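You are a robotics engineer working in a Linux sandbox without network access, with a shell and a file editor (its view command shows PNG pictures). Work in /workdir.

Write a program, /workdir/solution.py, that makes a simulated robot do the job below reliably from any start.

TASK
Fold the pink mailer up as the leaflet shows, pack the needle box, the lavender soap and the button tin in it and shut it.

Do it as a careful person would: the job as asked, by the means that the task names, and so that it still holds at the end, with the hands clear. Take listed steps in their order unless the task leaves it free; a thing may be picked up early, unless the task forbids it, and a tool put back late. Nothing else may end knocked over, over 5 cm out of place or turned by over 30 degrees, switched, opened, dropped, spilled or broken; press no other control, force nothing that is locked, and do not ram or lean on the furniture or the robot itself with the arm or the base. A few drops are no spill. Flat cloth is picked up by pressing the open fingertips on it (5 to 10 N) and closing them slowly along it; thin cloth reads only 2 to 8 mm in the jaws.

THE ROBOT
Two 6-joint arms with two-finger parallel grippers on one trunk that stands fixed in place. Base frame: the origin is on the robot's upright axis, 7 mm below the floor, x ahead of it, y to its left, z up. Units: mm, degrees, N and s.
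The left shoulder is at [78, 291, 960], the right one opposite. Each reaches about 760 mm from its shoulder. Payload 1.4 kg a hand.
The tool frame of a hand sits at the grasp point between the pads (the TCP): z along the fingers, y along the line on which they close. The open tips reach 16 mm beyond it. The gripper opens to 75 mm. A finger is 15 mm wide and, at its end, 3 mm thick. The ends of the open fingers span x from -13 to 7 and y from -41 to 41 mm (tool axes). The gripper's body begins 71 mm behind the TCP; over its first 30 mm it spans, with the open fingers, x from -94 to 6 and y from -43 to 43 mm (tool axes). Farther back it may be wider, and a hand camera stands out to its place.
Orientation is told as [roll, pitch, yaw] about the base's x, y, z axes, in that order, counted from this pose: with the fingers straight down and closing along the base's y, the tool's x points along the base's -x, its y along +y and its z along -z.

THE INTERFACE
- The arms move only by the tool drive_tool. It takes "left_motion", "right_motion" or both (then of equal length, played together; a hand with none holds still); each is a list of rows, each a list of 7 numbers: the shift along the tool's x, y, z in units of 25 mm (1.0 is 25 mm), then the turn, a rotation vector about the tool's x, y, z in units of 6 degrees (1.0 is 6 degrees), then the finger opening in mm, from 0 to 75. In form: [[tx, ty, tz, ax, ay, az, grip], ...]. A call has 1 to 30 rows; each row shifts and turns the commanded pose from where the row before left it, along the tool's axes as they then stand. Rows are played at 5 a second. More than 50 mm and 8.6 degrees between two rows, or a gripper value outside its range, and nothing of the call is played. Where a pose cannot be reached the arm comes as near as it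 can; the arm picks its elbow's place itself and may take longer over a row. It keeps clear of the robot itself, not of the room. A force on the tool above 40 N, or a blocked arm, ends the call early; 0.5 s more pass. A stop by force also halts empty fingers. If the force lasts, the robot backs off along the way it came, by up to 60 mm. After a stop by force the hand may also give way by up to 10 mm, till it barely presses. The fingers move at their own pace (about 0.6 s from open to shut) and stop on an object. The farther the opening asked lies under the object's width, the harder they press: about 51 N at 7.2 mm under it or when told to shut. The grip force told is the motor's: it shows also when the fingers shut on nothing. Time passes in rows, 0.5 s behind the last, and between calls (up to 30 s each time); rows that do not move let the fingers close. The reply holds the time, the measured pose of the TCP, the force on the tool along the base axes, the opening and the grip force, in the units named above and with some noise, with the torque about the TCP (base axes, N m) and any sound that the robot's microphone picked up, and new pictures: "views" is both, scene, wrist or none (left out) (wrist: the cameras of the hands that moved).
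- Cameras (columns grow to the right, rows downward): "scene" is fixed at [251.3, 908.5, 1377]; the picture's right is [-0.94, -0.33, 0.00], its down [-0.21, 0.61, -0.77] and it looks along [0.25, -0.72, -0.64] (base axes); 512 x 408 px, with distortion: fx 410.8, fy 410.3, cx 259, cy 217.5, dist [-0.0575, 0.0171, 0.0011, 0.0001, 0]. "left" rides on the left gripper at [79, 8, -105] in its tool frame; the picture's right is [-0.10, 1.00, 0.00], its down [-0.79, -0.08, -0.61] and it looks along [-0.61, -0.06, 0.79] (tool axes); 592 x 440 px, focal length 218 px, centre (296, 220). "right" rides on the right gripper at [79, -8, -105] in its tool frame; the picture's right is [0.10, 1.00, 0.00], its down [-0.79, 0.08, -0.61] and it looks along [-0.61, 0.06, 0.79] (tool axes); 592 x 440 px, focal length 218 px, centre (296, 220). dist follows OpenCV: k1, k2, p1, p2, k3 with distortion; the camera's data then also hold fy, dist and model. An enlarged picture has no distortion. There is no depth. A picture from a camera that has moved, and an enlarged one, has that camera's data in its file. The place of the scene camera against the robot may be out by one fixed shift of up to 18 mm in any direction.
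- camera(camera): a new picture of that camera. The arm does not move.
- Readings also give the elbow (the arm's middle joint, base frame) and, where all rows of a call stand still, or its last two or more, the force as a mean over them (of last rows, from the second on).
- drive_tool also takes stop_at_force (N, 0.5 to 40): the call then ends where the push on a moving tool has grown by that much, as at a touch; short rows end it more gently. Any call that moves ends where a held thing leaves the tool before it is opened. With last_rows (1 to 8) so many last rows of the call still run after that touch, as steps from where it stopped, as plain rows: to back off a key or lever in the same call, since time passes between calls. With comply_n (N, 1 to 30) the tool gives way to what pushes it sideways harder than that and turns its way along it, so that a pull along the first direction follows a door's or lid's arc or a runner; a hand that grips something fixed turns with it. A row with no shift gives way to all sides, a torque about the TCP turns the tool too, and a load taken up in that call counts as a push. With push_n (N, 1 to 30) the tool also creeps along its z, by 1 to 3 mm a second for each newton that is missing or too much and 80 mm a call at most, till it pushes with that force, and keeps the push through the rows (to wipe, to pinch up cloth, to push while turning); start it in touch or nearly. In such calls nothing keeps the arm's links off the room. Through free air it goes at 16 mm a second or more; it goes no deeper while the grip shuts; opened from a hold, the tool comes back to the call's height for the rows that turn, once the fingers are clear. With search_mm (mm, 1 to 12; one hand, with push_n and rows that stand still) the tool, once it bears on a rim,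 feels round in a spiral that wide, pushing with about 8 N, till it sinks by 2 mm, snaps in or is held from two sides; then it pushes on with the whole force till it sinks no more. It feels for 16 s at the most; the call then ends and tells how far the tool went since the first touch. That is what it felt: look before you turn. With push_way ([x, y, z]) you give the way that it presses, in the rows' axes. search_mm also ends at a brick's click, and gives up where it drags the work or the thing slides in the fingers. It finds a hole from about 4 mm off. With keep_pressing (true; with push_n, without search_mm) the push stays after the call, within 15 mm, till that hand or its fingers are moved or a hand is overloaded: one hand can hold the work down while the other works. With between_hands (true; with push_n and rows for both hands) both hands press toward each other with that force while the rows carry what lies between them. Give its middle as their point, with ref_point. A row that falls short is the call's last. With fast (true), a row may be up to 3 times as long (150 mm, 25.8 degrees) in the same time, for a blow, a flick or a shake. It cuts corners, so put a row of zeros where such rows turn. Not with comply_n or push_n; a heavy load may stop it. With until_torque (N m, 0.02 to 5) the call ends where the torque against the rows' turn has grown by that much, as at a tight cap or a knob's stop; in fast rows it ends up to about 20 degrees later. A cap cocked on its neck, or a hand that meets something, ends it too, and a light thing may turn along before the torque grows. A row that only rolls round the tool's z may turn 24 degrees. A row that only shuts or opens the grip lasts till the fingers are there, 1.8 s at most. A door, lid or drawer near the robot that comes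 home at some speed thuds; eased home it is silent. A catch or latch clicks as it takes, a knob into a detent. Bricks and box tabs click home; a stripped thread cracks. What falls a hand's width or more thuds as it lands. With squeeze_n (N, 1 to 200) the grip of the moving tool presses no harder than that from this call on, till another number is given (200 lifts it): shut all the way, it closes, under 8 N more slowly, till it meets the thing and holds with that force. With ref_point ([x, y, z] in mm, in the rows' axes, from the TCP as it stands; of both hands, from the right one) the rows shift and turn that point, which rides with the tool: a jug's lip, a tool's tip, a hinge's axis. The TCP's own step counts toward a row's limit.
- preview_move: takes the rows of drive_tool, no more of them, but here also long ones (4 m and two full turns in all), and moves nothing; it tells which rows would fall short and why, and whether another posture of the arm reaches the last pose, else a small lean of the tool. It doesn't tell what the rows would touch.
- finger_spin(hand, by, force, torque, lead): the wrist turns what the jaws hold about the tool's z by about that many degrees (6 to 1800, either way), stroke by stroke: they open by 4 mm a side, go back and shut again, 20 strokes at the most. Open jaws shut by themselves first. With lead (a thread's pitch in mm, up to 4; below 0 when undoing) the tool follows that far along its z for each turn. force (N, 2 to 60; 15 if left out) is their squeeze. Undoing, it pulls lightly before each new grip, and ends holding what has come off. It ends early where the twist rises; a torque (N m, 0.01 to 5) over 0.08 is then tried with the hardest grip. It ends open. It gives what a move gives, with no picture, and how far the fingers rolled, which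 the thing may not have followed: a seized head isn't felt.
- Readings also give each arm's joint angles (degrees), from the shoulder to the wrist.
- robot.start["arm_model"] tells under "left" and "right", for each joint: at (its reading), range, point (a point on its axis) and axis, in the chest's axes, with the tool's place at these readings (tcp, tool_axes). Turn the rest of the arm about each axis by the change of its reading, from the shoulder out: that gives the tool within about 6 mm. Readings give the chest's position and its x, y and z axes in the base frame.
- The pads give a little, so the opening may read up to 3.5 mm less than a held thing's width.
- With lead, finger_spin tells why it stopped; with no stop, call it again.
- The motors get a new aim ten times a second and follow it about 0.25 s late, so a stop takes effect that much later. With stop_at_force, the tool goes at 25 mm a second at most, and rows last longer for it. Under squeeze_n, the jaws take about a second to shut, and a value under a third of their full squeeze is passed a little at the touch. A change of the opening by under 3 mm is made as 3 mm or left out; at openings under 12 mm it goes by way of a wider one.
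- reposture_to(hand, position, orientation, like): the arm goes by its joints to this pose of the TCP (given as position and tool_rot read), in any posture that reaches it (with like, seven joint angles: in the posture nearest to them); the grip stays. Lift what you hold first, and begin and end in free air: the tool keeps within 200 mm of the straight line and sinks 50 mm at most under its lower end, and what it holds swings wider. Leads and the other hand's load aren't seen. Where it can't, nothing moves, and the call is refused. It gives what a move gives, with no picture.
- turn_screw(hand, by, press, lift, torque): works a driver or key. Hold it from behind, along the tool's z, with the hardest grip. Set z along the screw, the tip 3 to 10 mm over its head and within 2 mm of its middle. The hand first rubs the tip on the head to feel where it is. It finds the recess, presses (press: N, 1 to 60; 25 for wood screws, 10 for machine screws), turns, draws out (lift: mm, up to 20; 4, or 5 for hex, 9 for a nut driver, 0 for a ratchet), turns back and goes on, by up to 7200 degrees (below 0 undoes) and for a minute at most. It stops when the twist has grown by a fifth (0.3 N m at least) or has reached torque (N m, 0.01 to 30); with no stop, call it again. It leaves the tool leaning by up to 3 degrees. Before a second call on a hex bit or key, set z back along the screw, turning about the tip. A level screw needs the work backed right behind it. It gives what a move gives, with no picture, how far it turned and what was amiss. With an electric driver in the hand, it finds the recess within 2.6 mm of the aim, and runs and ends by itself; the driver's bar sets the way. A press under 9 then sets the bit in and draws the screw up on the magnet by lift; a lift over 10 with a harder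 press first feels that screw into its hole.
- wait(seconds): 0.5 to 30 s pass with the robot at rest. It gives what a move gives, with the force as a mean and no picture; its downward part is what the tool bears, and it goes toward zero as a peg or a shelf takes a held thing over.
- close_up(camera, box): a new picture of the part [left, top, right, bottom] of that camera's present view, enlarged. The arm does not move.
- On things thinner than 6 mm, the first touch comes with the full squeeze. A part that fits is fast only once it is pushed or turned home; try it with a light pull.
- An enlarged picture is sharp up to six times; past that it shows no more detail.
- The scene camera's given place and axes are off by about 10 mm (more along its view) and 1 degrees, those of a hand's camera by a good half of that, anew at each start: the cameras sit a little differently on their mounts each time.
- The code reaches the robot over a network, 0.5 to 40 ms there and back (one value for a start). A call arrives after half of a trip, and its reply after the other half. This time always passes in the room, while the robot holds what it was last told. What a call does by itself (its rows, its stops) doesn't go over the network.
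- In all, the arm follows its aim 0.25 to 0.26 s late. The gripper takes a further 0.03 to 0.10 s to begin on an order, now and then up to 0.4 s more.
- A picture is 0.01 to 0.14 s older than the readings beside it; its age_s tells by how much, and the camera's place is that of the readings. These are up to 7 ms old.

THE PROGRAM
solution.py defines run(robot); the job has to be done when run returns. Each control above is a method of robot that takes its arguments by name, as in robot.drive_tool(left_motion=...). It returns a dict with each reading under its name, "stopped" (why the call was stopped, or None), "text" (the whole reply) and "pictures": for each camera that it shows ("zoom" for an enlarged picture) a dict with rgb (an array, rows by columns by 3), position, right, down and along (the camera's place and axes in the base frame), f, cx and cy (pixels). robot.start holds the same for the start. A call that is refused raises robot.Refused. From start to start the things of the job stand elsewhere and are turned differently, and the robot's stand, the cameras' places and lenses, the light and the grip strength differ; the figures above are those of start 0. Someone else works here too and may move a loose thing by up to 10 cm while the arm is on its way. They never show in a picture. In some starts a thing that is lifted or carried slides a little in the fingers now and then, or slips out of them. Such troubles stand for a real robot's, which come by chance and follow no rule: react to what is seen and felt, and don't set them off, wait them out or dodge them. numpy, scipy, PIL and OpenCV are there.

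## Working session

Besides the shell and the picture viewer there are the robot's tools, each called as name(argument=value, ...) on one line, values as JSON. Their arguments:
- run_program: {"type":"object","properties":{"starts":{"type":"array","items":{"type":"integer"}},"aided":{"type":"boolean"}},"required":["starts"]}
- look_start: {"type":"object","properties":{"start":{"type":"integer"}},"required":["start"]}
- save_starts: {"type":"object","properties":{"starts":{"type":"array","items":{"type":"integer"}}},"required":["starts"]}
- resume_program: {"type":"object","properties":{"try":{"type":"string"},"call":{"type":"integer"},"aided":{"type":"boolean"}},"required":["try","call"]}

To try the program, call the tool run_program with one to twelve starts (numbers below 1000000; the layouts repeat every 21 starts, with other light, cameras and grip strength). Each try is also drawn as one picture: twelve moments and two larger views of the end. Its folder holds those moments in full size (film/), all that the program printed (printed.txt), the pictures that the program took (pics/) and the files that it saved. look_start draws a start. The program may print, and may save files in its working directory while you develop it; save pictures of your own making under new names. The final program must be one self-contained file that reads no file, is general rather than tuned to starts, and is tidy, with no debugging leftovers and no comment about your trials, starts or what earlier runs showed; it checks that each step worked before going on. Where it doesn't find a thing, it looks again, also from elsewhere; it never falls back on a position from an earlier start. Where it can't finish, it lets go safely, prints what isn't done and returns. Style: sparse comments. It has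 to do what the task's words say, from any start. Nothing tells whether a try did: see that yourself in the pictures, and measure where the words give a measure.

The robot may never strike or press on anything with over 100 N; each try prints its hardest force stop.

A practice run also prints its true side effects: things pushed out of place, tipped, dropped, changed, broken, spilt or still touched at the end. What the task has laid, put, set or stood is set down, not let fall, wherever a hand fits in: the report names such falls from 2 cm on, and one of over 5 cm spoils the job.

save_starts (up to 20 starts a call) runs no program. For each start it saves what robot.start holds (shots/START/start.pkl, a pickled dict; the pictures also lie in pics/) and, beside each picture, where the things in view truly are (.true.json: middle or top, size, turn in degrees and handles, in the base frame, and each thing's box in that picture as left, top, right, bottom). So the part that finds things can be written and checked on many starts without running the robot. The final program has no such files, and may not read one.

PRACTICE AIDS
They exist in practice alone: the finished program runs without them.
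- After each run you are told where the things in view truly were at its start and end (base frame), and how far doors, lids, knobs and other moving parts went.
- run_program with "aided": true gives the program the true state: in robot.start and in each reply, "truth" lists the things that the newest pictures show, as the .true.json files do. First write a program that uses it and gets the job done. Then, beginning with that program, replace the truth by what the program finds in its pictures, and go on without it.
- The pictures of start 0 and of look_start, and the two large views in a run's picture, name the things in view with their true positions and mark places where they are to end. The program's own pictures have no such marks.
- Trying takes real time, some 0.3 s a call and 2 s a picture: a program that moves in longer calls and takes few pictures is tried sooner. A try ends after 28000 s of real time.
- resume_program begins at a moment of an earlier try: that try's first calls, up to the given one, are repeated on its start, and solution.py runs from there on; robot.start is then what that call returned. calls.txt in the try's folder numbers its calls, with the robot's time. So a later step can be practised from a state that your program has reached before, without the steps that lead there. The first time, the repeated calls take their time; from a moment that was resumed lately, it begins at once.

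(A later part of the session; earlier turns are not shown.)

View /workdir/v/a.png

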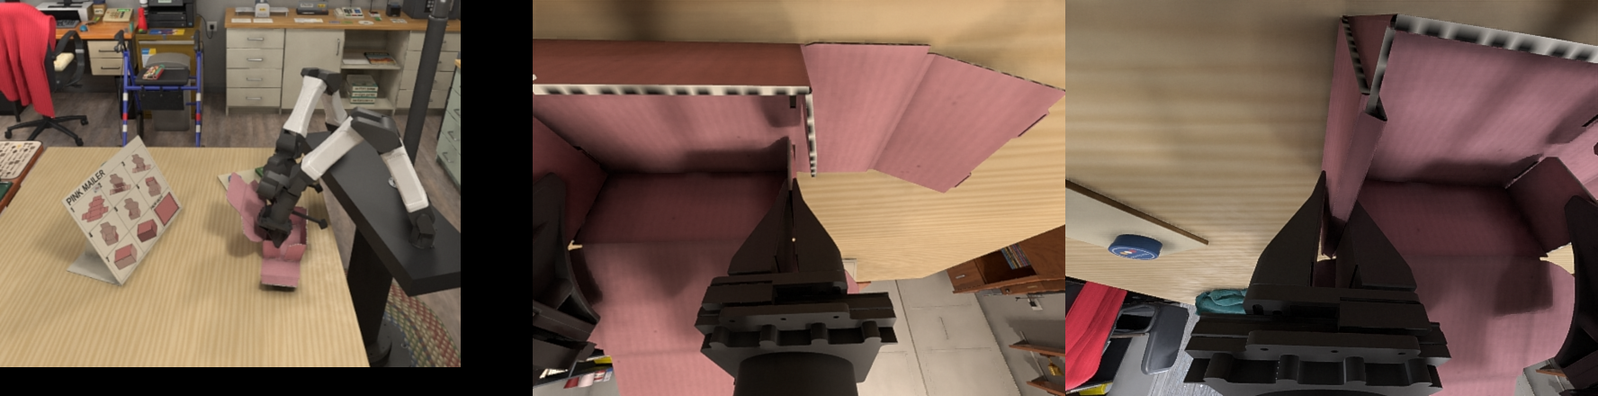

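```bash
cd /workdir && cat > exp/e32.py <<'E'
def run(robot):
    rig,H,m=resume(robot,'056_start9/roll_side1');arm=rig.right;H.quiet=0
    def go(tag,*p,**k):
        try: rig.move(arm,*p,**k)
        except Trouble as t: print('trouble',t)
        H.note(arm,'.'+tag)
    go('s14',dict(rows=5),squeeze_n=14)
    go('p20',dict(push=-20*Z,rows=4),dict(rows=2))
    go('p28',dict(push=-28*Z,rows=4),dict(rows=2))
    go('down',dict(at=arm.aim[0]-12*Z,rows=8),dict(rows=2))
    go('hard',dict(at=arm.tip,push=-5*Z,rows=4),dict(rows=6),squeeze_n=200)
    go('s4',dict(rows=8),squeeze_n=4)
    keep(H,'light')
E
./build.sh exp/e32.py && python3 exp/dry.py
```

```text
== state light call 312
dry ok, sim time 12
```

resume_program(try="056_start9", call=306, aided=true)

```text
start 9: the program ran to its end; ended at 507 s after 12 calls; force stops 0; side effects: swap box is still touched; swap box left back ear is still touched; swap box right side is still touched; swap box right inner is still touched; swap box right dust is still touched; picture: runs/057_start9/film.png
truly, at the start (base frame, mm): pink mailer middle [438.0, -27.0, 732.0], turned -31.0 degrees; needle box middle [362.0, -337.0, 746.0], turned 101.0 degrees; pink mailer inside top [440.0, -24.0, 733.0], turned -31.0 degrees; lavender soap middle [268.0, -349.0, 747.0], turned 92.0 degrees; button tin middle [457.0, -325.0, 747.0], turned 97.0 degrees; narrow cream board middle [362.0, -337.0, 734.0], turned 97.0 degrees; pink mailer left front ear middle [287.0, -43.0, 732.0], turned to -0.0 degrees (shut 90.0, open 0.0); pink mailer left wall top middle [288.0, 64.0, 732.0], turned to 0.0 degrees (shut 90.0, open 0.0); pink mailer left outer wall middle [322.0, 43.0, 732.0], turned to -0.0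 degrees (shut 90.0, open 0.0); pink mailer left inner wall middle [255.0, 84.0, 732.0], turned to 0.0 degrees (shut 90.0, open 0.0); pink mailer front wall middle [389.0, -107.0, 732.0], turned to 0.0 degrees (shut 90.0, open 0.0); pink mailer left back ear middle [383.0, 113.0, 732.0], turned to 0.0 degrees (shut 90.0, open 0.0); pink mailer right front ear middle [493.0, -168.0, 732.0], turned to -0.0 degrees (shut 90.0, open 0.0); pink mailer back wall middle [486.0, 52.0, 732.0], turned to -0.0 degrees (shut 90.0, open 0.0); pink mailer left lid wing middle [436.0, 189.0, 732.0], turned to 0.0 degrees (shut 90.0, open 0.0); pink mailer right outer wall middle [553.0, -98.0, 732.0], turned to -0.0 degrees (shut 90.0, open 0.0)
truly, at the end (base frame, mm): pink mailer middle [386.0, 57.0, 732.0], turned -110.0 degrees; needle box middle [332.0, -343.0, 746.0], turned 101.0 degrees; pink mailer inside top [390.0, 56.0, 733.0], turned -110.0 degrees; button tin middle [457.0, -325.0, 747.0], turned 97.0 degrees; pink mailer right outer wall middle [352.0, -35.0, 769.0], turned to 90.3 degrees (shut 90.0, open 0.0); pink mailer right inner wall middle [354.0, -29.0, 772.0], turned to 119.8 degrees (shut 90.0, open 0.0); pink mailer right back ear middle [383.0, -43.0, 768.0], turned to 89.9 degrees (shut 90.0, open 0.0); pink mailer left back ear middle [449.0, 132.0, 768.0], turned to 96.4 degrees (shut 90.0, open 0.0); pink mailer right front ear middle [318.0, -19.0, 771.0], turned to 89.9 degrees (shut 90.0, open 0.0); pink mailer left front ear middle [385.0, 162.0, 771.0], turned to 81.9 degrees (shut 90.0, open 0.0); pink mailer right wall top middle [353.0, -32.0, 807.0], turned to 58.9 degrees (shut 90.0, open 0.0); pink mailer left outer wall middle [433.0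, 183.0, 732.0], turned to 0.4 degrees (shut 90.0, open 0.0); pink mailer back wall middle [440.0, 37.0, 768.0], turned to 87.6 degrees (shut 90.0, open 0.0); pink mailer left wall top middle [447.0, 221.0, 732.0], turned to -0.5 degrees (shut 90.0, open 0.0); pink mailer left lid wing middle [523.0, 128.0, 837.0], turned to 1.3 degrees (shut 90.0, open 0.0); pink mailer front wall middle [327.0, 79.0, 768.0], turned to 80.5 degrees (shut 90.0, open 0.0)
truly, parts that move: pink mailer left front ear turns from 90 (shut) to 0 (open) degrees: -0 at the start, -0 to 82 on the way, 81.9 at the end; pink mailer left wall top turns from 90 (shut) to 0 (open) degrees: 0 at the start, -0.5 to 9.5 on the way, -0.5 at the end; pink mailer left outer wall turns from 90 (shut) to 0 (open) degrees: -0 at the start, -0 to 0.5 on the way, 0.4 at the end; pink mailer left inner wall turns from 90 (shut) to 0 (open) degrees: 0 at the start, 0 to 61.3 on the way, 28.7 at the end; pink mailer front wall turns from 90 (shut) to 0 (open) degrees: 0 at the start, 0 to 84.5 on the way, 80.5 at the end; pink mailer left back ear turns from 90 (shut) to 0 (open) degrees: 0 at the start, 0 to 97.3 on the way, 96.4 at the end; pink mailer right front ear turns from 90 (shut) to 0 (open) degrees: -0 at the start, -0 to 90.7 on the way, 89.9 at the end; pink mailer back wall turns from 90 (shut) to 0 (open) degrees: -0 at the start, -0 to 87.6 on the way, 87.6 at the end
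308 .s14 r 94,21,34 e -3,4,6 F 4,-2,7 w11.1 [387, 58, 732] y-111 back=87 fe-=82 be-=97 fe+=90 be+=90 o+=90 t+=53 i+=122
310 .p20 r 96,16,24 e -1,-0,-4 F -1,-0,18 w10.9 t+=55
312 .p28 r 99,11,3 e 2,-6,-24 F -5,2,15 w10.4 t+=58
314 .down r 98,10,-3 e 2,-6,-18 F -9,2,22 w11.1 i+=121
316 .hard r 95,14,1 e -4,4,4 F -10,4,14 w9.6 [386, 57, 733] y-110 
318 .s4 r 94,14,1 e -4,4,4 F -4,1,14 w11.1 [386, 57, 732] y-110 
== state light call 318
```

```bash
cd /workdir && cat > exp/e33.py <<'E'
def run(robot):
    rig,H,m=resume(robot,'057_start9/light');arm=rig.right;H.quiet=0
    def go(tag,*p,**k):
        try: rig.move(arm,*p,**k)
        except Trouble as t: print('trouble',t)
        H.note(arm,'.'+tag);print('    z',(arm.pose[1][:,2]@m.axes*10))
    print(arm.pose[1].T@m.axes*10)
    for i in range(4):
        go('tilt',dict(axes=turn(m.way(1,0)*7)@arm.aim[1],at=arm.aim[0]+m.way(0,6),push=-(12+4*i)*Z,rows=5),dict(rows=2),squeeze_n=4)
    keep(H,'palm')
    go('open',dict(grip=30,push=0*Z,rows=5))
E
./build.sh exp/e33.py && python3 exp/dry.py
```

```text
[[  0.2  -9.6  -2.7]
 [-10.   -0.4   0.8]
 [ -0.9   2.6  -9.6]]
    z [ 0.2  3.  -9.5]
    z [ 0.6  3.6 -9.3]
    z [ 1.1  4.1 -9. ]
    z [ 1.4  4.6 -8.8]
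== state palm call 322
    z [-0.7  6.8 -7.3]
dry ok, sim time 9
```

resume_program(try="057_start9", call=318, aided=true)

```text
start 9: the program ran to its end; ended at 516 s after 10 calls; force stops 1, the hardest at 43 N; side effects: swap box left back ear is still touched; swap box right inner is still touched; swap box right roll is still touched; picture: runs/058_start9/film.png
truly, at the start (base frame, mm): pink mailer middle [438.0, -27.0, 732.0], turned -31.0 degrees; needle box middle [362.0, -337.0, 746.0], turned 101.0 degrees; pink mailer inside top [440.0, -24.0, 733.0], turned -31.0 degrees; lavender soap middle [268.0, -349.0, 747.0], turned 92.0 degrees; button tin middle [457.0, -325.0, 747.0], turned 97.0 degrees; narrow cream board middle [362.0, -337.0, 734.0], turned 97.0 degrees; pink mailer left front ear middle [287.0, -43.0, 732.0], turned to -0.0 degrees (shut 90.0, open 0.0); pink mailer left wall top middle [288.0, 64.0, 732.0], turned to 0.0 degrees (shut 90.0, open 0.0); pink mailer left outer wall middle [322.0, 43.0, 732.0], turned to -0.0 degrees (shut 90.0, open 0.0); pink mailer left inner wall middle [255.0, 84.0, 732.0], turned to 0.0 degrees (shut 90.0, open 0.0); pink mailer front wall middle [389.0, -107.0, 732.0], turned to 0.0 degrees (shut 90.0, open 0.0); pink mailer left back ear middle [383.0, 113.0, 732.0], turned to 0.0 degrees (shut 90.0, open 0.0); pink mailer right front ear middle [493.0, -168.0, 732.0], turned to -0.0 degrees (shut 90.0, open 0.0); pink mailer back wall middle [486.0, 52.0, 732.0], turned to -0.0 degrees (shut 90.0, open 0.0); pink mailer left lid wing middle [436.0, 189.0, 732.0], turned to 0.0 degrees (shut 90.0, open 0.0); pink mailer right outer wall middle [553.0, -98.0, 732.0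], turned to -0.0 degrees (shut 90.0, open 0.0)
truly, at the end (base frame, mm): pink mailer middle [386.0, 57.0, 732.0], turned -110.0 degrees; needle box middle [332.0, -343.0, 746.0], turned 101.0 degrees; pink mailer inside top [390.0, 56.0, 733.0], turned -110.0 degrees; lavender soap middle [268.0, -349.0, 747.0], turned 92.0 degrees; button tin middle [457.0, -325.0, 747.0], turned 97.0 degrees; pink mailer right back ear middle [383.0, -44.0, 768.0], turned to 89.4 degrees (shut 90.0, open 0.0); pink mailer left back ear middle [449.0, 132.0, 768.0], turned to 96.4 degrees (shut 90.0, open 0.0); pink mailer right outer wall middle [351.0, -36.0, 769.0], turned to 89.2 degrees (shut 90.0, open 0.0); pink mailer right inner wall middle [357.0, -20.0, 774.0], turned to 101.8 degrees (shut 90.0, open 0.0); pink mailer left front ear middle [386.0, 162.0, 770.0], turned to 81.9 degrees (shut 90.0, open 0.0); pink mailer right wall top middle [352.0, -33.0, 807.0], turned to 60.8 degrees (shut 90.0, open 0.0); pink mailer right front ear middle [319.0, -19.0, 770.0], turned to 89.3 degrees (shut 90.0, open 0.0); pink mailer left outer wall middle [433.0, 183.0, 732.0], turned to 0.4 degrees (shut 90.0, open 0.0); pink mailer back wall middle [440.0, 37.0, 768.0], turned to 87.9 degrees (shut 90.0, open 0.0); pink mailer left wall top middle [447.0, 221.0, 732.0], turned to -0.5 degrees (shut 90.0, open 0.0); pink mailer left lid wing middle [519.0, 129.0, 842.0], turned to 1.3 degrees (shut 90.0, open 0.0)
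truly, parts that move: pink mailer left front ear turns from 90 (shut) to 0 (open) degrees: -0 at the start, -0 to 81.9 on the way, 81.9 at the end; pink mailer left wall top turns from 90 (shut) to 0 (open) degrees: 0 at the start, -0.5 to 0 on the way, -0.5 at the end; pink mailer left outer wall turns from 90 (shut) to 0 (open) degrees: -0 at the start, -0 to 0.4 on the way, 0.4 at the end; pink mailer left inner wall turns from 90 (shut) to 0 (open) degrees: 0 at the start, 0 to 0 on the way, 0 at the end; pink mailer front wall turns from 90 (shut) to 0 (open) degrees: 0 at the start, 0 to 80.7 on the way, 80.7 at the end; pink mailer left back ear turns from 90 (shut) to 0 (open) degrees: 0 at the start, 0 to 96.9 on the way, 96.4 at the end; pink mailer right front ear turns from 90 (shut) to 0 (open) degrees: -0 at the start, -0 to 90.5 on the way, 89.3 at the end; pink mailer back wall turns from 90 (shut) to 0 (open) degrees: -0 at the start, -0 to 87.9 on the way, 87.9 at the end
[[  0.2  -9.6  -2.7]
 [-10.   -0.4   0.8]
 [ -0.9   2.6  -9.6]]
320 .tilt r 93,17,3 e -6,0,5 F -2,5,15 w13.4 [386, 57, 732] y-110 front=81 back=88 fe-=82 be-=96 fe+=90 be+=90 o+=90 t+=59 i+=118
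    z [-1.1  3.3 -9.4]
322 .tilt r 94,23,6 e -4,1,8 F 1,3,22 w13.3 w+=-2 t+=63 i+=115
    z [-1.   4.5 -8.9]
324 .tilt r 97,27,4 e -2,-1,7 F 3,3,33 w13.1 t+=69 i+=109
    z [-0.9  5.4 -8.4]
   ## STOP 7 stopped in row 5 (right hand): the force on the tool passed its limit at 43 N (the readings are from after the stop); the commanded pose is now the measured one
trouble stopped in row 5 (right hand): the force on the tool passed its limit at 43 N (the readings are from after the stop); the commanded pose is now the measured one
326 .tilt r 93,40,19 e 0,0,0 F 4,-1,8 w13.1 
    z [-0.9  6.2 -7.8]
== state palm call 326
328 .open r 87,40,21 e -6,-0,2 F 4,0,4 w30.2 t+=61 i+=102
    z [-1.1  6.2 -7.8]
```

```bash
cd /workdir
python3 - <<'E'
s=open('/workdir/src/55_strokes.py').read()
a=s.index("def clasps(")
s=s[:a]+'''def clasps(shape, wall, side, force=12):
    """A hold that takes an ear and stands it on the floor, which also keeps its wall upright."""
    ear, v = (wall + ' ear', side), 1 if wall == 'back' else -1
    upright, edge = shape.folded({wall: 93, ear: 90}), (ear, (side * 131, v * 102), (0, v))
    return [dict(leading([upright], edge, ease=40)[1], at=rim(upright, edge)[0], first=rim(shape, edge)[0],
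                 grip=24, push=-force * Z)]

'''
open('/workdir/src/55_strokes.py','w').write(s)
s=open('/workdir/src/70_job.py').read()
s=s.replace("clasps(self.mailer, -side)","clasps(self.mailer, 'back', -side)")
open('/workdir/src/70_job.py','w').write(s)
E
cat > exp/e34.py <<'E'
def run(robot):
    rig,H,m=resume(robot,'057_start9/light');arm=rig.right;H.quiet=0;T=rig.robot.T
    def go(tag,*p,a=arm,**k):
        try: rig.move(a,*p,**k)
        except Trouble as t: print('trouble',t)
        H.note(a,'.'+tag)
        if not DRY: print('    ',[T[n]['now'] for n in('front','back',('outer',1),('top',1),('inner',1)) if n in T])
    go('up',dict(at=arm.tip+8*Z,push=0*Z,rows=4),squeeze_n=6)
    L=rig.left;tip,ax=L.aim
    go('front',dict(push=0*Z,grip=24,rows=4),dict(at=tip+m.way(0,-46,4),step=10),dict(grip=0,rows=7),dict(at=tip+m.way(0,-36),push=m.way(0,3,-14),rows=5),dict(rows=3),a=L)
    for i in range(3):
        go('tilt',dict(axes=turn(m.way(1,0)*7)@arm.aim[1],at=arm.aim[0]+m.way(0,4),push=-(12+6*i)*Z,rows=5),dict(rows=2),squeeze_n=4)
    keep(H,'palm')
    go('sq',dict(rows=5),squeeze_n=15)
    go('sq',dict(rows=5),squeeze_n=50)
E
./build.sh exp/e34.py && python3 exp/dry.py
```

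```text
== state palm call 323
dry ok, sim time 15
```

resume_program(try="057_start9", call=318, aided=true)

```text
start 9: the program ran to its end; ended at 524 s after 14 calls; force stops 0; side effects: swap box left front ear is still touched; swap box right side is still touched; swap box right inner is still touched; swap box right roll is still touched; picture: runs/059_start9/film.png
truly, at the start (base frame, mm): pink mailer middle [438.0, -27.0, 732.0], turned -31.0 degrees; needle box middle [362.0, -337.0, 746.0], turned 101.0 degrees; pink mailer inside top [440.0, -24.0, 733.0], turned -31.0 degrees; lavender soap middle [268.0, -349.0, 747.0], turned 92.0 degrees; button tin middle [457.0, -325.0, 747.0], turned 97.0 degrees; narrow cream board middle [362.0, -337.0, 734.0], turned 97.0 degrees; pink mailer left front ear middle [287.0, -43.0, 732.0], turned to -0.0 degrees (shut 90.0, open 0.0); pink mailer left wall top middle [288.0, 64.0, 732.0], turned to 0.0 degrees (shut 90.0, open 0.0); pink mailer left outer wall middle [322.0, 43.0, 732.0], turned to -0.0 degrees (shut 90.0, open 0.0); pink mailer left inner wall middle [255.0, 84.0, 732.0], turned to 0.0 degrees (shut 90.0, open 0.0); pink mailer front wall middle [389.0, -107.0, 732.0], turned to 0.0 degrees (shut 90.0, open 0.0); pink mailer left back ear middle [383.0, 113.0, 732.0], turned to 0.0 degrees (shut 90.0, open 0.0); pink mailer right front ear middle [493.0, -168.0, 732.0], turned to -0.0 degrees (shut 90.0, open 0.0); pink mailer back wall middle [486.0, 52.0, 732.0], turned to -0.0 degrees (shut 90.0, open 0.0); pink mailer left lid wing middle [436.0, 189.0, 732.0], turned to 0.0 degrees (shut 90.0, open 0.0); pink mailer right outer wall middle [553.0, -98.0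, 732.0], turned to -0.0 degrees (shut 90.0, open 0.0)
truly, at the end (base frame, mm): pink mailer middle [384.0, 49.0, 732.0], turned -109.0 degrees; needle box middle [332.0, -343.0, 746.0], turned 101.0 degrees; lavender soap middle [268.0, -349.0, 747.0], turned 92.0 degrees; button tin middle [457.0, -325.0, 747.0], turned 97.0 degrees; pink mailer right back ear middle [384.0, -52.0, 769.0], turned to 89.5 degrees (shut 90.0, open 0.0); pink mailer left front ear middle [387.0, 151.0, 767.0], turned to 85.2 degrees (shut 90.0, open 0.0); pink mailer right outer wall middle [352.0, -44.0, 769.0], turned to 89.7 degrees (shut 90.0, open 0.0); pink mailer right inner wall middle [354.0, -38.0, 770.0], turned to 98.5 degrees (shut 90.0, open 0.0); pink mailer right front ear middle [324.0, -31.0, 767.0], turned to 89.5 degrees (shut 90.0, open 0.0); pink mailer right wall top middle [353.0, -41.0, 806.0], turned to 81.9 degrees (shut 90.0, open 0.0); pink mailer left back ear middle [448.0, 132.0, 769.0], turned to 79.4 degrees (shut 90.0, open 0.0); pink mailer left outer wall middle [429.0, 177.0, 733.0], turned to 0.6 degrees (shut 90.0, open 0.0); pink mailer left wall top middle [442.0, 214.0, 733.0], turned to -0.5 degrees (shut 90.0, open 0.0); pink mailer back wall middle [439.0, 30.0, 769.0], turned to 87.0 degrees (shut 90.0, open 0.0); pink mailer front wall middle [331.0, 68.0, 768.0], turned to 90.7 degrees (shut 90.0, open 0.0); pink mailer left inner wall middle [453.0, 247.0, 750.0], turned to 28.7 degrees (shut 90.0, open 0.0)
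truly, parts that move: pink mailer left front ear turns from 90 (shut) to 0 (open) degrees: -0 at the start, -0 to 86.1 on the way, 85.2 at the end; pink mailer left wall top turns from 90 (shut) to 0 (open) degrees: 0 at the start, -0.5 to 0 on the way, -0.5 at the end; pink mailer left outer wall turns from 90 (shut) to 0 (open) degrees: -0 at the start, -0 to 0.6 on the way, 0.6 at the end; pink mailer left inner wall turns from 90 (shut) to 0 (open) degrees: 0 at the start, 0 to 28.7 on the way, 28.7 at the end; pink mailer front wall turns from 90 (shut) to 0 (open) degrees: 0 at the start, 0 to 91 on the way, 90.7 at the end; pink mailer left back ear turns from 90 (shut) to 0 (open) degrees: 0 at the start, 0 to 96.4 on the way, 79.4 at the end; pink mailer right front ear turns from 90 (shut) to 0 (open) degrees: -0 at the start, -0 to 90 on the way, 89.5 at the end; pink mailer back wall turns from 90 (shut) to 0 (open) degrees: -0 at the start, -0 to 87.7 on the way, 87 at the end
320 .up r 95,20,6 e 1,6,-3 F -2,-0,-5 w11.2 [386, 56, 733] y-110 t1 front=80 back=88 fe-=82 be-=96 fe+=90 be+=90 o+=90 t+=59 i+=120
     [80.5, 87.7, 90.3, 58.7, 119.9]
322 .front l -92,-20,42 e -1,-4,-1 F -1,-5,14 w2.5 [385, 49, 733] y-109 fe-=86 be-=79 i-=29 t+=60
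     [81.2, 87.6, 90.3, 60.4, 119.1]
324 .tilt r 101,19,3 e 7,1,-6 F -3,5,9 w10.1 [385, 49, 732] y-109 front=88 back=84 w+=-2 t+=70 i+=110
     [88.2, 84.5, 90.0, 69.5, 110.5]
326 .tilt r 103,20,5 e 9,-3,-4 F -3,6,18 w10.1 [385, 49, 734] y-109 t2 front=91 back=82 t+=77 i+=103
     [91.0, 82.5, 89.8, 76.8, 103.4]
   ## 9 heard: click, click
trouble row 4 (row 4: the arm would meet the robot's body; short by 8.0 mm and 1.0 degrees)
328 .tilt r 103,24,6 e 0,0,0 F -0,9,21 w10.5 [385, 49, 733] y-109 t1 t+=80 i+=100
     [90.8, 82.8, 89.8, 80.2, 100.0]
== state palm call 328
330 .sq r 104,24,6 e 0,0,-0 F 0,7,20 w9.8 [385, 49, 732] y-109 back=87
     [90.7, 86.7, 89.9, 81.0, 99.3]
332 .sq r 104,24,6 e 0,0,-0 F -2,7,23 w9.0 [384, 49, 732] y-109 t+=82 i+=98
     [90.7, 87.0, 89.7, 81.9, 98.5]
```

```bash
cd /workdir
grep -n "heard" -B3 -A3 runs/059_start9/calls.txt | head; python3 - <<'E'
s=open('/workdir/src/55_strokes.py').read()
a=s.index("def straddling(");b=s.index("def leading(")
s=s[:a]+'''def straddling(shape, side, outside, gap, inside, lean):
    """A stroke's point with one fingertip on a side's inner wall and one by its outer wall, some way from the top."""
    v = lean - 22
    near = shape.on(('outer', side), side * (171.4 - outside), v, -CARD / 2 - gap)[0]
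    far, axes = shape.on(('inner', side), side * (178.2 + inside), v, -CARD / 2)
    return dict(at=(near + far) / 2, grip=min(np.linalg.norm(far - near), 75), options=pinching(far - near),
                touch=[(name, side) for name in ('outer', 'top', 'inner', 'front ear', 'back ear')],
                wish=lambda tools: ((tools[..., 2] @ shape.way(0, 1) - sin(lean)) / 0.2) ** 2,
                shape=shape, push=2.5 * axes[:, 2], step=8, rows=2)


def palming(shape, side, force):
    """A stroke's point with the fingers astride a rolled side and the edge of the gripper's body on its ridge."""
    options = np.array([attitude(shape.way(0, sin(lean), -cos(lean)), shape.way(0, -1)) for lean in (38, 42)])
    return dict(at=lambda tools: shape.at(side * 95, -36, HEIGHT + 3) - tools @ PALM_EDGE, options=options,
                shape=shape, touch=[(name, side) for name in ('outer', 'top', 'inner', 'front ear', 'back ear')],
                hug=True, grip=20, push=-force * Z, step=6, rows=4)


'''+s[b:]
open('/workdir/src/55_strokes.py','w').write(s)
s=open('/workdir/src/45_plan.py').read()
s=s.replace("HAND = hand_balls()\n","HAND, PALM_EDGE = hand_balls(), vec(8, 0, -87)\n")
s=s.replace('''        lack = self.crowding(arm, q + arm.offsets, grip, [point['shape'], *point.get('later', ())], others,
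                             point.get('touch', ()))
''','''        shapes = [] if 'hug' in point else [point['shape'], *point.get('later', ())]
        lack = self.crowding(arm, q + arm.offsets, grip, shapes, others, point.get('touch', ()))
''')
open('/workdir/src/45_plan.py','w').write(s)
s=open('/workdir/src/70_job.py').read()
a=s.index("        points += [straddling(");b=s.index("    def tow(")
s=s[:a]+'''        points += [straddling(shape(values), side, *more) for values, *more in (
            ((55, 12, 56), 8, 25, 41, 14), ((74, 12, 66), 18, 12, 43, 14), ((87, 12, 76), 20, 0, 45, 14),
            ((87, 12, 112), 20, 0, 45, 14), ((87, 14, 130), 36, 0, 50, 20), ((87, 26, 136), 46, 0, 55, 28))]
        points.append(palming(shape((90, 60, 120)), side, 24))
        far = self.mailer['outer', -side] > 45
        holds = pins(self.mailer, [(-side * u, 0) for u in (45, 65)], 18) if far else clasps(self.mailer, 'back', -side, 17)
        _, arm, path = self.prepare([points], holds)
        self.approach(arm, path[0])
        self.rig.move(arm, *path[1:-8])
        for point in path[-8:]:
            self.rig.move(arm, point, squeeze_n=10)
            self.note(arm, '.roll')
        clicks = self.rig.clicks
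        for squeeze in (10, 50, 4, 50, 4):
            if self.rig.clicks < clicks + 2:
                self.rig.move(arm, dict(grip=0, rows=7), squeeze_n=squeeze)
                self.note(arm, f'.s{squeeze}')
        self.rig.move(arm, dict(grip=30, push=0 * Z, rows=5), dict(at=arm.aim[0] + 80 * Z, step=15))

'''+s[b:]
open('/workdir/src/70_job.py','w').write(s)
s=open('/workdir/src/20_arm.py').read()
s=s.replace("        self.reply = robot.start\n","        self.reply, self.clicks = robot.start, 0\n").replace('''        self.reply = reply
''','''        self.reply = reply
        self.clicks += str(reply.get('heard')).count('click')
''')
open('/workdir/src/20_arm.py','w').write(s)
E
./build.sh; cat > /tmp/f.py <<'E'
exec(open('/workdir/exp/feas.py').read())
F={'front':84,'back':74,'lid':-37,('front ear',1):80,('front ear',-1):80,('back ear',1):80,('back ear',-1):80,('inner',1):27,('inner',-1):27}
cost_of('roll_side',(397,47,-104),F,1,why=True,verbose=True)
for s in(1,-1):
  fmap('roll_side',F,s,xs=(400,420,440),ys=(0,100),yaws=(-75,-90,-105))
  fmap('roll_side',{**F,('outer',-s):90,('top',-s):90,('inner',-s):90,'back':84},s,xs=(400,420,440),ys=(0,100),yaws=(-75,-90,-105))
E
time OMP_NUM_THREADS=1 OPENBLAS_NUM_THREADS=1 python3 /tmp/f.py
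```

```text
   0 left [1, 1, 2, 5, 99, 99, 99, 99, 99, 99, 99] [1, 0, 0, 0, 99, 20, 1, 0, 0, 0, 6]
   0 right [0, 0, 0, 0, 1, 2, 3, 6, 6, 7, 12] [0, 0, 0, 0, 0, 0, 0, 0, 0, 0, 5]
   plan ['-', 12] 14 (0, 'right', True)
      [-95.   18.2  43.6] z [ 0.   0.3 -0.9] x [-0.  -0.9 -0.3] [-24.  31. 107.  22.   3. -10.] 24
      [240.5  -8.    0.3] z [-0.8  0.  -0.6] x [ 0. -1. -0.] [ -6.  38. 136.  -3.  49.  12.] -1
      [224.3  -8.    2.5] z [-0.8  0.  -0.6] x [ 0. -1. -0.] [ -3.  37. 137.  -6.  49.  17.] -1
      [197.5  -8.   55.9] z [-0.8  0.  -0.6] x [ 0. -1. -0.] [  2.  25. 137.  -0.  47.  24.] -1
      [164.6  -8.   85.5] z [-0.8  0.  -0.6] x [ 0. -1. -0.] [  8.  20. 135.   1.  45.  33.] -1
      [139.5  -8.   69.7] z [-0.9  0.2 -0.5] x [-0.1 -1.  -0.1] [ 11.  27. 149. -44.  45.  51.] 72
      [104.1  -8.   73.8] z [-0.7  0.3 -0.7] x [-0.2 -1.  -0.2] [ 24.  19. 144. -27.  24.  54.] 67
      [79.5 -8.  68.9] z [-0.6  0.3 -0.8] x [-0.1 -1.  -0.2] [ 31.  20. 131.  -6.  12.  54.] 56
      [82.2 -8.  55.2] z [-0.1  0.3 -1. ] x [-0.  -1.  -0.3] [ 40.  31. 104.  31.  -8.  54.] 41
      [85.1 -2.  39.2] z [-0.1  0.3 -0.9] x [-0.  -0.9 -0.3] [ 41.  30. 111.  21. -12.  54.] 34
      [89.9  6.  27.6] z [-0.1  0.4 -0.9] x [-0.  -0.9 -0.4] [ 42.  33. 110.  20. -19.  54.] 23
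      [95.  23.9 12.4] z [ 0.   0.6 -0.8] x [ 0.  -0.8 -0.6] [ 46.  35. 115.   8. -32.  54.] 20
roll_side (1,) columns yaw (-75, -90, -105) blocks x (400, 420, 440)
y   0  16r 15r 14r | 16r 15r 14r | 16r 15r 14r
y 100  16r 14r 14r | 16r 14r 13r | 16r 15r 14r
roll_side (1,) columns yaw (-75, -90, -105) blocks x (400, 420, 440)
y   0  16r 15r 14r | 17r 16r 14r | 17r 16r 14r
y 100  16r 15r 14r | 17r 15r 14r | 17r 15r 14r
roll_side (-1,) columns yaw (-75, -90, -105) blocks x (400, 420, 440)
y   0  14l 15l 16l | 14l 15l 16l | 14l 15l 16l
y 100  15l 15l 16l | 15l 16l 16l | 15l 16l 17l
roll_side (-1,) columns yaw (-75, -90, -105) blocks x (400, 420, 440)
y   0  14l 15l 16l | 14l 16l 17l | 14l 16l 17l
y 100  15l 16l 17l | 15l 16l 17l | 16l 17l 18l
real	0m24.112s
user	0m33.760s
sys	0m0.749s
```

```bash
cd /workdir && cat > exp/e35.py <<'E'
def run(robot):
    rig,H,m=resume(robot,'056_start9/start_side1')
    for s in(1,-1): step(H,'roll_side',s,dry={('outer',s):90,('top',s):85,('inner',s):95,'back':84});print(rig.clicks)
    for a in rig.arms: H.park(a)
    peek(H,'parked');keep(H,'tray')
E
./build.sh exp/e35.py && python3 exp/dry.py
```

```text
   plan ['-', 13] 14 (0, 'right', True)
== 301 roll_side1 
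0
   plan [13, '-'] 16 (0, 'left', True)
== 324 roll_side- 
0
== 330 parked 
== state tray call 330
dry ok, sim time 89
```

resume_program(try="056_start9", call=277, aided=true)

```text
start 9: the program crashed; ended at 536 s after 58 calls; force stops 1, the hardest at 49 N; side effects: swap box is still touched; swap box right back ear is still touched; swap box front is still touched; picture: runs/060_start9/film.png
truly, at the start (base frame, mm): pink mailer middle [438.0, -27.0, 732.0], turned -31.0 degrees; needle box middle [362.0, -337.0, 746.0], turned 101.0 degrees; pink mailer inside top [440.0, -24.0, 733.0], turned -31.0 degrees; lavender soap middle [268.0, -349.0, 747.0], turned 92.0 degrees; button tin middle [457.0, -325.0, 747.0], turned 97.0 degrees; narrow cream board middle [362.0, -337.0, 734.0], turned 97.0 degrees; pink mailer left front ear middle [287.0, -43.0, 732.0], turned to -0.0 degrees (shut 90.0, open 0.0); pink mailer left wall top middle [288.0, 64.0, 732.0], turned to 0.0 degrees (shut 90.0, open 0.0); pink mailer left outer wall middle [322.0, 43.0, 732.0], turned to -0.0 degrees (shut 90.0, open 0.0); pink mailer left inner wall middle [255.0, 84.0, 732.0], turned to 0.0 degrees (shut 90.0, open 0.0); pink mailer front wall middle [389.0, -107.0, 732.0], turned to 0.0 degrees (shut 90.0, open 0.0); pink mailer left back ear middle [383.0, 113.0, 732.0], turned to 0.0 degrees (shut 90.0, open 0.0); pink mailer right front ear middle [493.0, -168.0, 732.0], turned to -0.0 degrees (shut 90.0, open 0.0); pink mailer back wall middle [486.0, 52.0, 732.0], turned to -0.0 degrees (shut 90.0, open 0.0); pink mailer left lid wing middle [436.0, 189.0, 732.0], turned to 0.0 degrees (shut 90.0, open 0.0); pink mailer right outer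 wall middle [553.0, -98.0, 732.0], turned to -0.0 degrees (shut 90.0, open 0.0)
truly, at the end (base frame, mm): pink mailer middle [410.0, 41.0, 732.0], turned -109.0 degrees; needle box middle [332.0, -343.0, 746.0], turned 101.0 degrees; pink mailer inside top [414.0, 40.0, 733.0], turned -109.0 degrees; button tin middle [457.0, -325.0, 747.0], turned 97.0 degrees; pink mailer left front ear middle [395.0, 151.0, 774.0], turned to 82.0 degrees (shut 90.0, open 0.0); pink mailer right back ear middle [406.0, -61.0, 766.0], turned to 83.9 degrees (shut 90.0, open 0.0); pink mailer right front ear middle [326.0, -42.0, 773.0], turned to 63.6 degrees (shut 90.0, open 0.0); pink mailer right outer wall middle [366.0, -86.0, 732.0], turned to -0.0 degrees (shut 90.0, open 0.0); pink mailer left outer wall middle [454.0, 169.0, 732.0], turned to 0.1 degrees (shut 90.0, open 0.0); pink mailer right wall top middle [353.0, -124.0, 732.0], turned to 0.6 degrees (shut 90.0, open 0.0); pink mailer left back ear middle [471.0, 126.0, 766.0], turned to 79.3 degrees (shut 90.0, open 0.0); pink mailer left wall top middle [467.0, 207.0, 732.0], turned to -1.1 degrees (shut 90.0, open 0.0); pink mailer front wall middle [341.0, 65.0, 764.0], turned to 63.4 degrees (shut 90.0, open 0.0); pink mailer right inner wall middle [342.0, -156.0, 751.0], turned to 32.1 degrees (shut 90.0, open 0.0); pink mailer back wall middle [462.0, 23.0, 768.0], turned to 92.4 degrees (shut 90.0, open 0.0); pink mailer right lid wing middle [453.0, -94.0, 849.0], turned to 0.9 degrees (shut 90.0, open 0.0)
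truly, parts that move: pink mailer left front ear turns from 90 (shut) to 0 (open) degrees: -0 at the start, -0 to 82.6 on the way, 82 at the end; pink mailer left wall top turns from 90 (shut) to 0 (open) degrees: 0 at the start, -4.7 to 9.5 on the way, -1.1 at the end; pink mailer left outer wall turns from 90 (shut) to 0 (open) degrees: -0 at the start, -0 to 0.6 on the way, 0.1 at the end; pink mailer left inner wall turns from 90 (shut) to 0 (open) degrees: 0 at the start, 0 to 61.3 on the way, 15.3 at the end; pink mailer front wall turns from 90 (shut) to 0 (open) degrees: 0 at the start, 0 to 84.6 on the way, 63.4 at the end; pink mailer left back ear turns from 90 (shut) to 0 (open) degrees: 0 at the start, 0 to 89.1 on the way, 79.3 at the end; pink mailer right front ear turns from 90 (shut) to 0 (open) degrees: -0 at the start, -0 to 80 on the way, 63.6 at the end; pink mailer back wall turns from 90 (shut) to 0 (open) degrees: -0 at the start, -0 to 92.5 on the way, 92.4 at the end
+=32
290 .roll r 108,-11,68 e 3,-3,-6 F 1,1,-4 w65.5 
292 .roll r 86,-9,61 e 6,-1,-8 F 3,-2,2 w55.5 front=84 fe+=80
294 .roll r 90,-10,46 e 8,-2,-9 F 5,-1,0 w42.6 
296 .roll r 110,-8,28 e 25,-6,-12 F -3,2,-1 w32.6 
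298 .roll r 110,-2,18 e 20,-8,-9 F 2,-1,2 w22.6 
300 .roll r 122,-9,-3 e 27,-33,-16 F 3,4,33 w19.2 fe+=68 be+=68
302 .s10 r 122,1,-3 e 27,-22,-15 F 5,2,31 w17.2 be+=65
304 .s50 r 118,2,-3 e 23,-22,-15 F 2,4,32 w6.6 fe+=66
306 .s4 r 118,2,-3 e 23,-22,-15 F 1,4,31 w6.5 
308 .s50 r 117,2,-2 e 22,-22,-15 F 1,3,31 w6.5 
310 .s4 r 117,2,-2 e 22,-22,-15 F 2,3,31 w6.5 
== 314 roll_side1 lid=-38 i-=28 fe+=71 be+=77
0
   plan [13, '-'] 15 (0, 'left', True)
322 .roll l -161,-9,83 e 4,-1,-2 F -1,2,-3  [410, 41, 732] y-109 be-=79 t-=-2 i-=15 fe+=64 be+=84
324 .roll l -134,-14,61 e 5,-6,-8 F -1,1,2 w72.5 
326 .roll l -101,-12,66 e 3,-4,-7 F -1,4,-2 w66.6 
328 .roll l -81,-13,60 e -2,-5,-9 F -2,5,-2 w56.6 
330 .roll l -86,-11,50 e -4,-3,-5 F -1,-5,1 w40.7 
332 .roll l -96,-11,31 e -11,-9,-8 F 1,3,-2 w34.7 
334 .roll l -104,-8,18 e -14,-14,-10 F 0,4,-2 w24.7 front=75
   ## STOP 58 stopped in row 5 (left hand): the force on the tool passed its limit at 49 N (the readings are from after the stop); the commanded pose is now the measured one
Traceback (most recent call last):
  File "solution.py", line 1393, in run
    for s in(1,-1): step(H,'roll_side',s,dry={('outer',s):90,('top',s):85,('inner',s):95,'back':84});print(rig.clicks)
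                    ~~~~^^^^^^^^^^^^^^^^^^^^^^^^^^^^^^^^^^^^^^^^^^^^^^^^^^^^^^^^^^^^^^^^^^^^^^^^^^^^
  File "solution.py", line 1385, in step
    H.quiet=quiet;name=f+''.join(str(x)[0] for x in a);getattr(H,f)(*a);peek(H,name);keep(H,name,0)
                                                       ~~~~~~~~~~~~^^^^
  File "solution.py", line 1282, in roll_side
    self.rig.move(arm, point, squeeze_n=10)
    ~~~~~~~~~~~~~^^^^^^^^^^^^^^^^^^^^^^^^^^
  File "solution.py", line 258, in move
    self.move_together({arm: path}, **options)
    ~~~~~~~~~~~~~~~~~~^^^^^^^^^^^^^^^^^^^^^^^^
  File "solution.py", line 275, in move_together
    raise Trouble(hitch)
<run_path>.Trouble: stopped in row 5 (left hand): the force on the tool passed its limit at 49 N (the readings are from after the stop); the commanded pose is now the measured one
```

```bash
cd /workdir && head -4 runs/060_start9/printed.txt; P=runs/060_start9/pics; python3 mont.py v/a.png 3 0.75 $(ls $P/*right.png | head -2) $(ls $P/*left.png | sed -n 2p)
```

```text
   plan ['-', 13] 14 (0, 'right', True)
286 .roll r 167,-6,85 e 2,2,-0 F 1,-0,-3  [395, 46, 732] y-103 back=92 fe-=82 be-=89 fe+=68 be+=83 o+=10 t+=15 i+=75
288 .roll r 143,-14,61 e 3,-6,-9 F 1,2,4 w72.5 o+=-0 t+=0 i+=32
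290 .roll r 108,-11,68 e 3,-3,-6 F 1,1,-4 w65.5 
```

View /workdir/v/a.png

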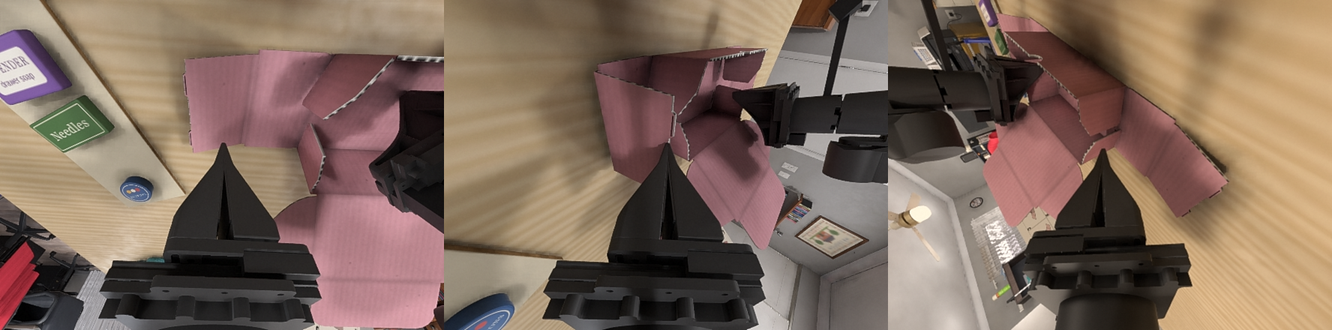

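```bash
cd /workdir
python3 - <<'E'
s=open('/workdir/src/70_job.py').read()
a=s.index("    def roll_side(");b=s.index("    def tow(")
s=s[:a]+'''    def raise_side(self, side):
        creases = [(name, side) for name in ('outer', 'top', 'inner')]
        now = vec(*[self.mailer[crease] for crease in creases])
        shapes = [self.mailer.folded(dict(zip(creases, values)))
                  for values in np.linspace(now, np.maximum(now, (86, 12, 58)), 6)]
        self.shove([shoving(shapes, (creases[2], (side * 251, -8), (side, 0)), 1.2, reach=34)],
                   pins(self.mailer, [(-side * u, -5) for u in (50, 25)], 18), 3)

    def roll_side(self, side):
        creases = [(name, side) for name in ('outer', 'top', 'inner')]

        def shape(values):
            return self.mailer.folded(dict(zip(creases, values), back=92))

        first = straddling(self.mailer, side, 8, 20, 36, 14)
        points = [dict(first, at=first['at'] - 22 * unit(first['push']), push=0 * Z, touch=[]), first]
        points += [straddling(shape(values), side, *more) for values, *more in (
            ((62, 12, 56), 12, 20, 41, 14), ((76, 12, 66), 18, 12, 43, 14), ((87, 12, 76), 20, 0, 45, 14),
            ((87, 12, 112), 20, 0, 45, 14), ((87, 14, 130), 36, 0, 50, 20), ((87, 26, 136), 46, 0, 55, 28))]
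        points.append(palming(shape((90, 60, 120)), side, 20))
        far = self.mailer['outer', -side] > 75
        holds = pins(self.mailer, [(-side * u, -5) for u in (50, 65)], 18) if far else clasps(self.mailer, 'back', -side, 17)
        _, arm, path = self.prepare([points], holds)
        self.approach(arm, path[0])
        for point in path[1:]:
            self.rig.move(arm, point, squeeze_n=10)
            self.note(arm, '.roll')
        clicks = self.rig.clicks
        for squeeze in (10, 50, 4, 50, 4):
            if self.rig.clicks < clicks + 2:
                self.rig.move(arm, dict(grip=0, rows=7), squeeze_n=squeeze)
                self.note(arm, f'.s{squeeze}')
        self.rig.move(arm, dict(grip=30, push=0 * Z, rows=5), dict(at=arm.aim[0] + 80 * Z, step=15))

'''+s[b:]
open('/workdir/src/70_job.py','w').write(s)
E
cat > exp/e35.py <<'E'
def run(robot):
    rig,H,m=resume(robot,'056_start9/start_side1')
    for s in(1,-1):
        step(H,'raise_side',s,dry={('outer',s):48,('top',s):3,('inner',s):38},quiet=1)
        step(H,'roll_side',s,dry={('outer',s):90,('top',s):85,('inner',s):95,'back':84});print(rig.clicks)
        if m['inner',s]<80: return
    for a in rig.arms: H.park(a)
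    peek(H,'parked');keep(H,'tray')
E
./build.sh exp/e35.py && python3 exp/dry.py
```

```text
   plan [11, 1] 2 (0, 'right', True)
== 293 raise_side1 
   plan ['-', 27] 28 (0, 'right', True)
== 315 roll_side1 
0
   plan [0, '-'] 4 (0, 'left', True)
== 332 raise_side- 
   plan [27, '-'] 36 (0, 'left', True)
== 354 roll_side- 
0
== 360 parked 
== state tray call 360
dry ok, sim time 130
```

```bash
cd /workdir && cat > /tmp/f.py <<'E'
exec(open('/workdir/exp/feas.py').read())
F={'front':84,'back':74,'lid':-37,('front ear',1):80,('front ear',-1):80,('back ear',1):80,('back ear',-1):80,('inner',1):38,('outer',1):48,('top',1):3,('inner',-1):27}
cost_of('roll_side',(397,47,-104),F,1,why=True,verbose=True)
E
OMP_NUM_THREADS=1 OPENBLAS_NUM_THREADS=1 python3 /tmp/f.py
```

```text
   0 left [99, 99, 99, 99, 99, 99, 99, 99, 99] [99, 99, 99, 19, 1, 0, 0, 0, 5]
   0 right [6, 12, 16, 17, 18, 21, 21, 21, 25] [6, 6, 0, 0, 0, 0, 0, 0, 3]
   plan ['-', 25] 27 (0, 'right', True)
      [-95.   18.2  43.6] z [ 0.   0.3 -0.9] x [-0.  -0.9 -0.3] [-24.  31. 107.  22.   3. -10.] 24
      [177.7  -8.   64.4] z [-1.  -0.1 -0.1] x [ 0.1 -1.   0. ] [ -2.  55. 138. -71.  83.  59.] 62
      [155.7  -8.   64.7] z [-1.  -0.1 -0.1] x [ 0.1 -1.   0. ] [  2.  59. 137. -84.  79.  70.] 62
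      [127.6  -8.   73.6] z [-0.8  0.2 -0.5] x [-0.1 -1.  -0.1] [ 14.  25. 147. -39.  41.  52.] 70
      [101.5  -8.   73.9] z [-0.7  0.3 -0.7] x [-0.2 -1.  -0.2] [ 25.  18. 142. -23.  22.  54.] 67
      [79.5 -8.  68.9] z [-0.6  0.3 -0.8] x [-0.1 -1.  -0.2] [ 31.  20. 131.  -6.  12.  54.] 56
      [82.2 -8.  55.2] z [-0.1  0.3 -1. ] x [-0.  -1.  -0.3] [ 40.  31. 104.  31.  -8.  54.] 41
      [85.1 -2.  39.2] z [-0.1  0.3 -0.9] x [-0.  -0.9 -0.3] [ 41.  30. 111.  21. -12.  54.] 34
      [89.9  6.  27.6] z [-0.1  0.4 -0.9] x [-0.  -0.9 -0.4] [ 42.  33. 110.  20. -19.  54.] 23
      [95.  23.9 12.4] z [ 0.   0.6 -0.8] x [ 0.  -0.8 -0.6] [ 46.  35. 115.   8. -32.  54.] 20
```

```bash
cd /workdir && python3 - <<'E'
s=open('/workdir/src/70_job.py').read()
s=s.replace('''        first = straddling(self.mailer, side, 8, 20, 36, 14)
        points = [dict(first, at=first['at'] - 22 * unit(first['push']), push=0 * Z, touch=[]), first]
        points += [straddling(''','''        points = [straddling(''')
s=s.replace('''        points.append(palming(shape((90, 60, 120)), side, 20))
''','''        now, then = (each.on(creases[2], side * 218, 0, -gap)[0] for each, gap in ((self.mailer, 20), (points[0]['shape'], 0)))
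        first = dict(points[0], at=points[0]['at'] + now - then, shape=self.mailer, push=0 * Z, touch=[])
        points = [first, *points, palming(shape((90, 60, 120)), side, 20)]
''')
open('/workdir/src/70_job.py','w').write(s)
E
./build.sh exp/e35.py && python3 exp/dry.py
```

```text
   plan [11, 1] 2 (0, 'right', True)
== 293 raise_side1 
   plan ['-', 12] 13 (0, 'right', True)
== 314 roll_side1 
0
   plan [0, '-'] 4 (0, 'left', True)
== 331 raise_side- 
   plan [10, '-'] 19 (0, 'left', True)
== 352 roll_side- 
0
== 358 parked 
== state tray call 358
dry ok, sim time 127
```

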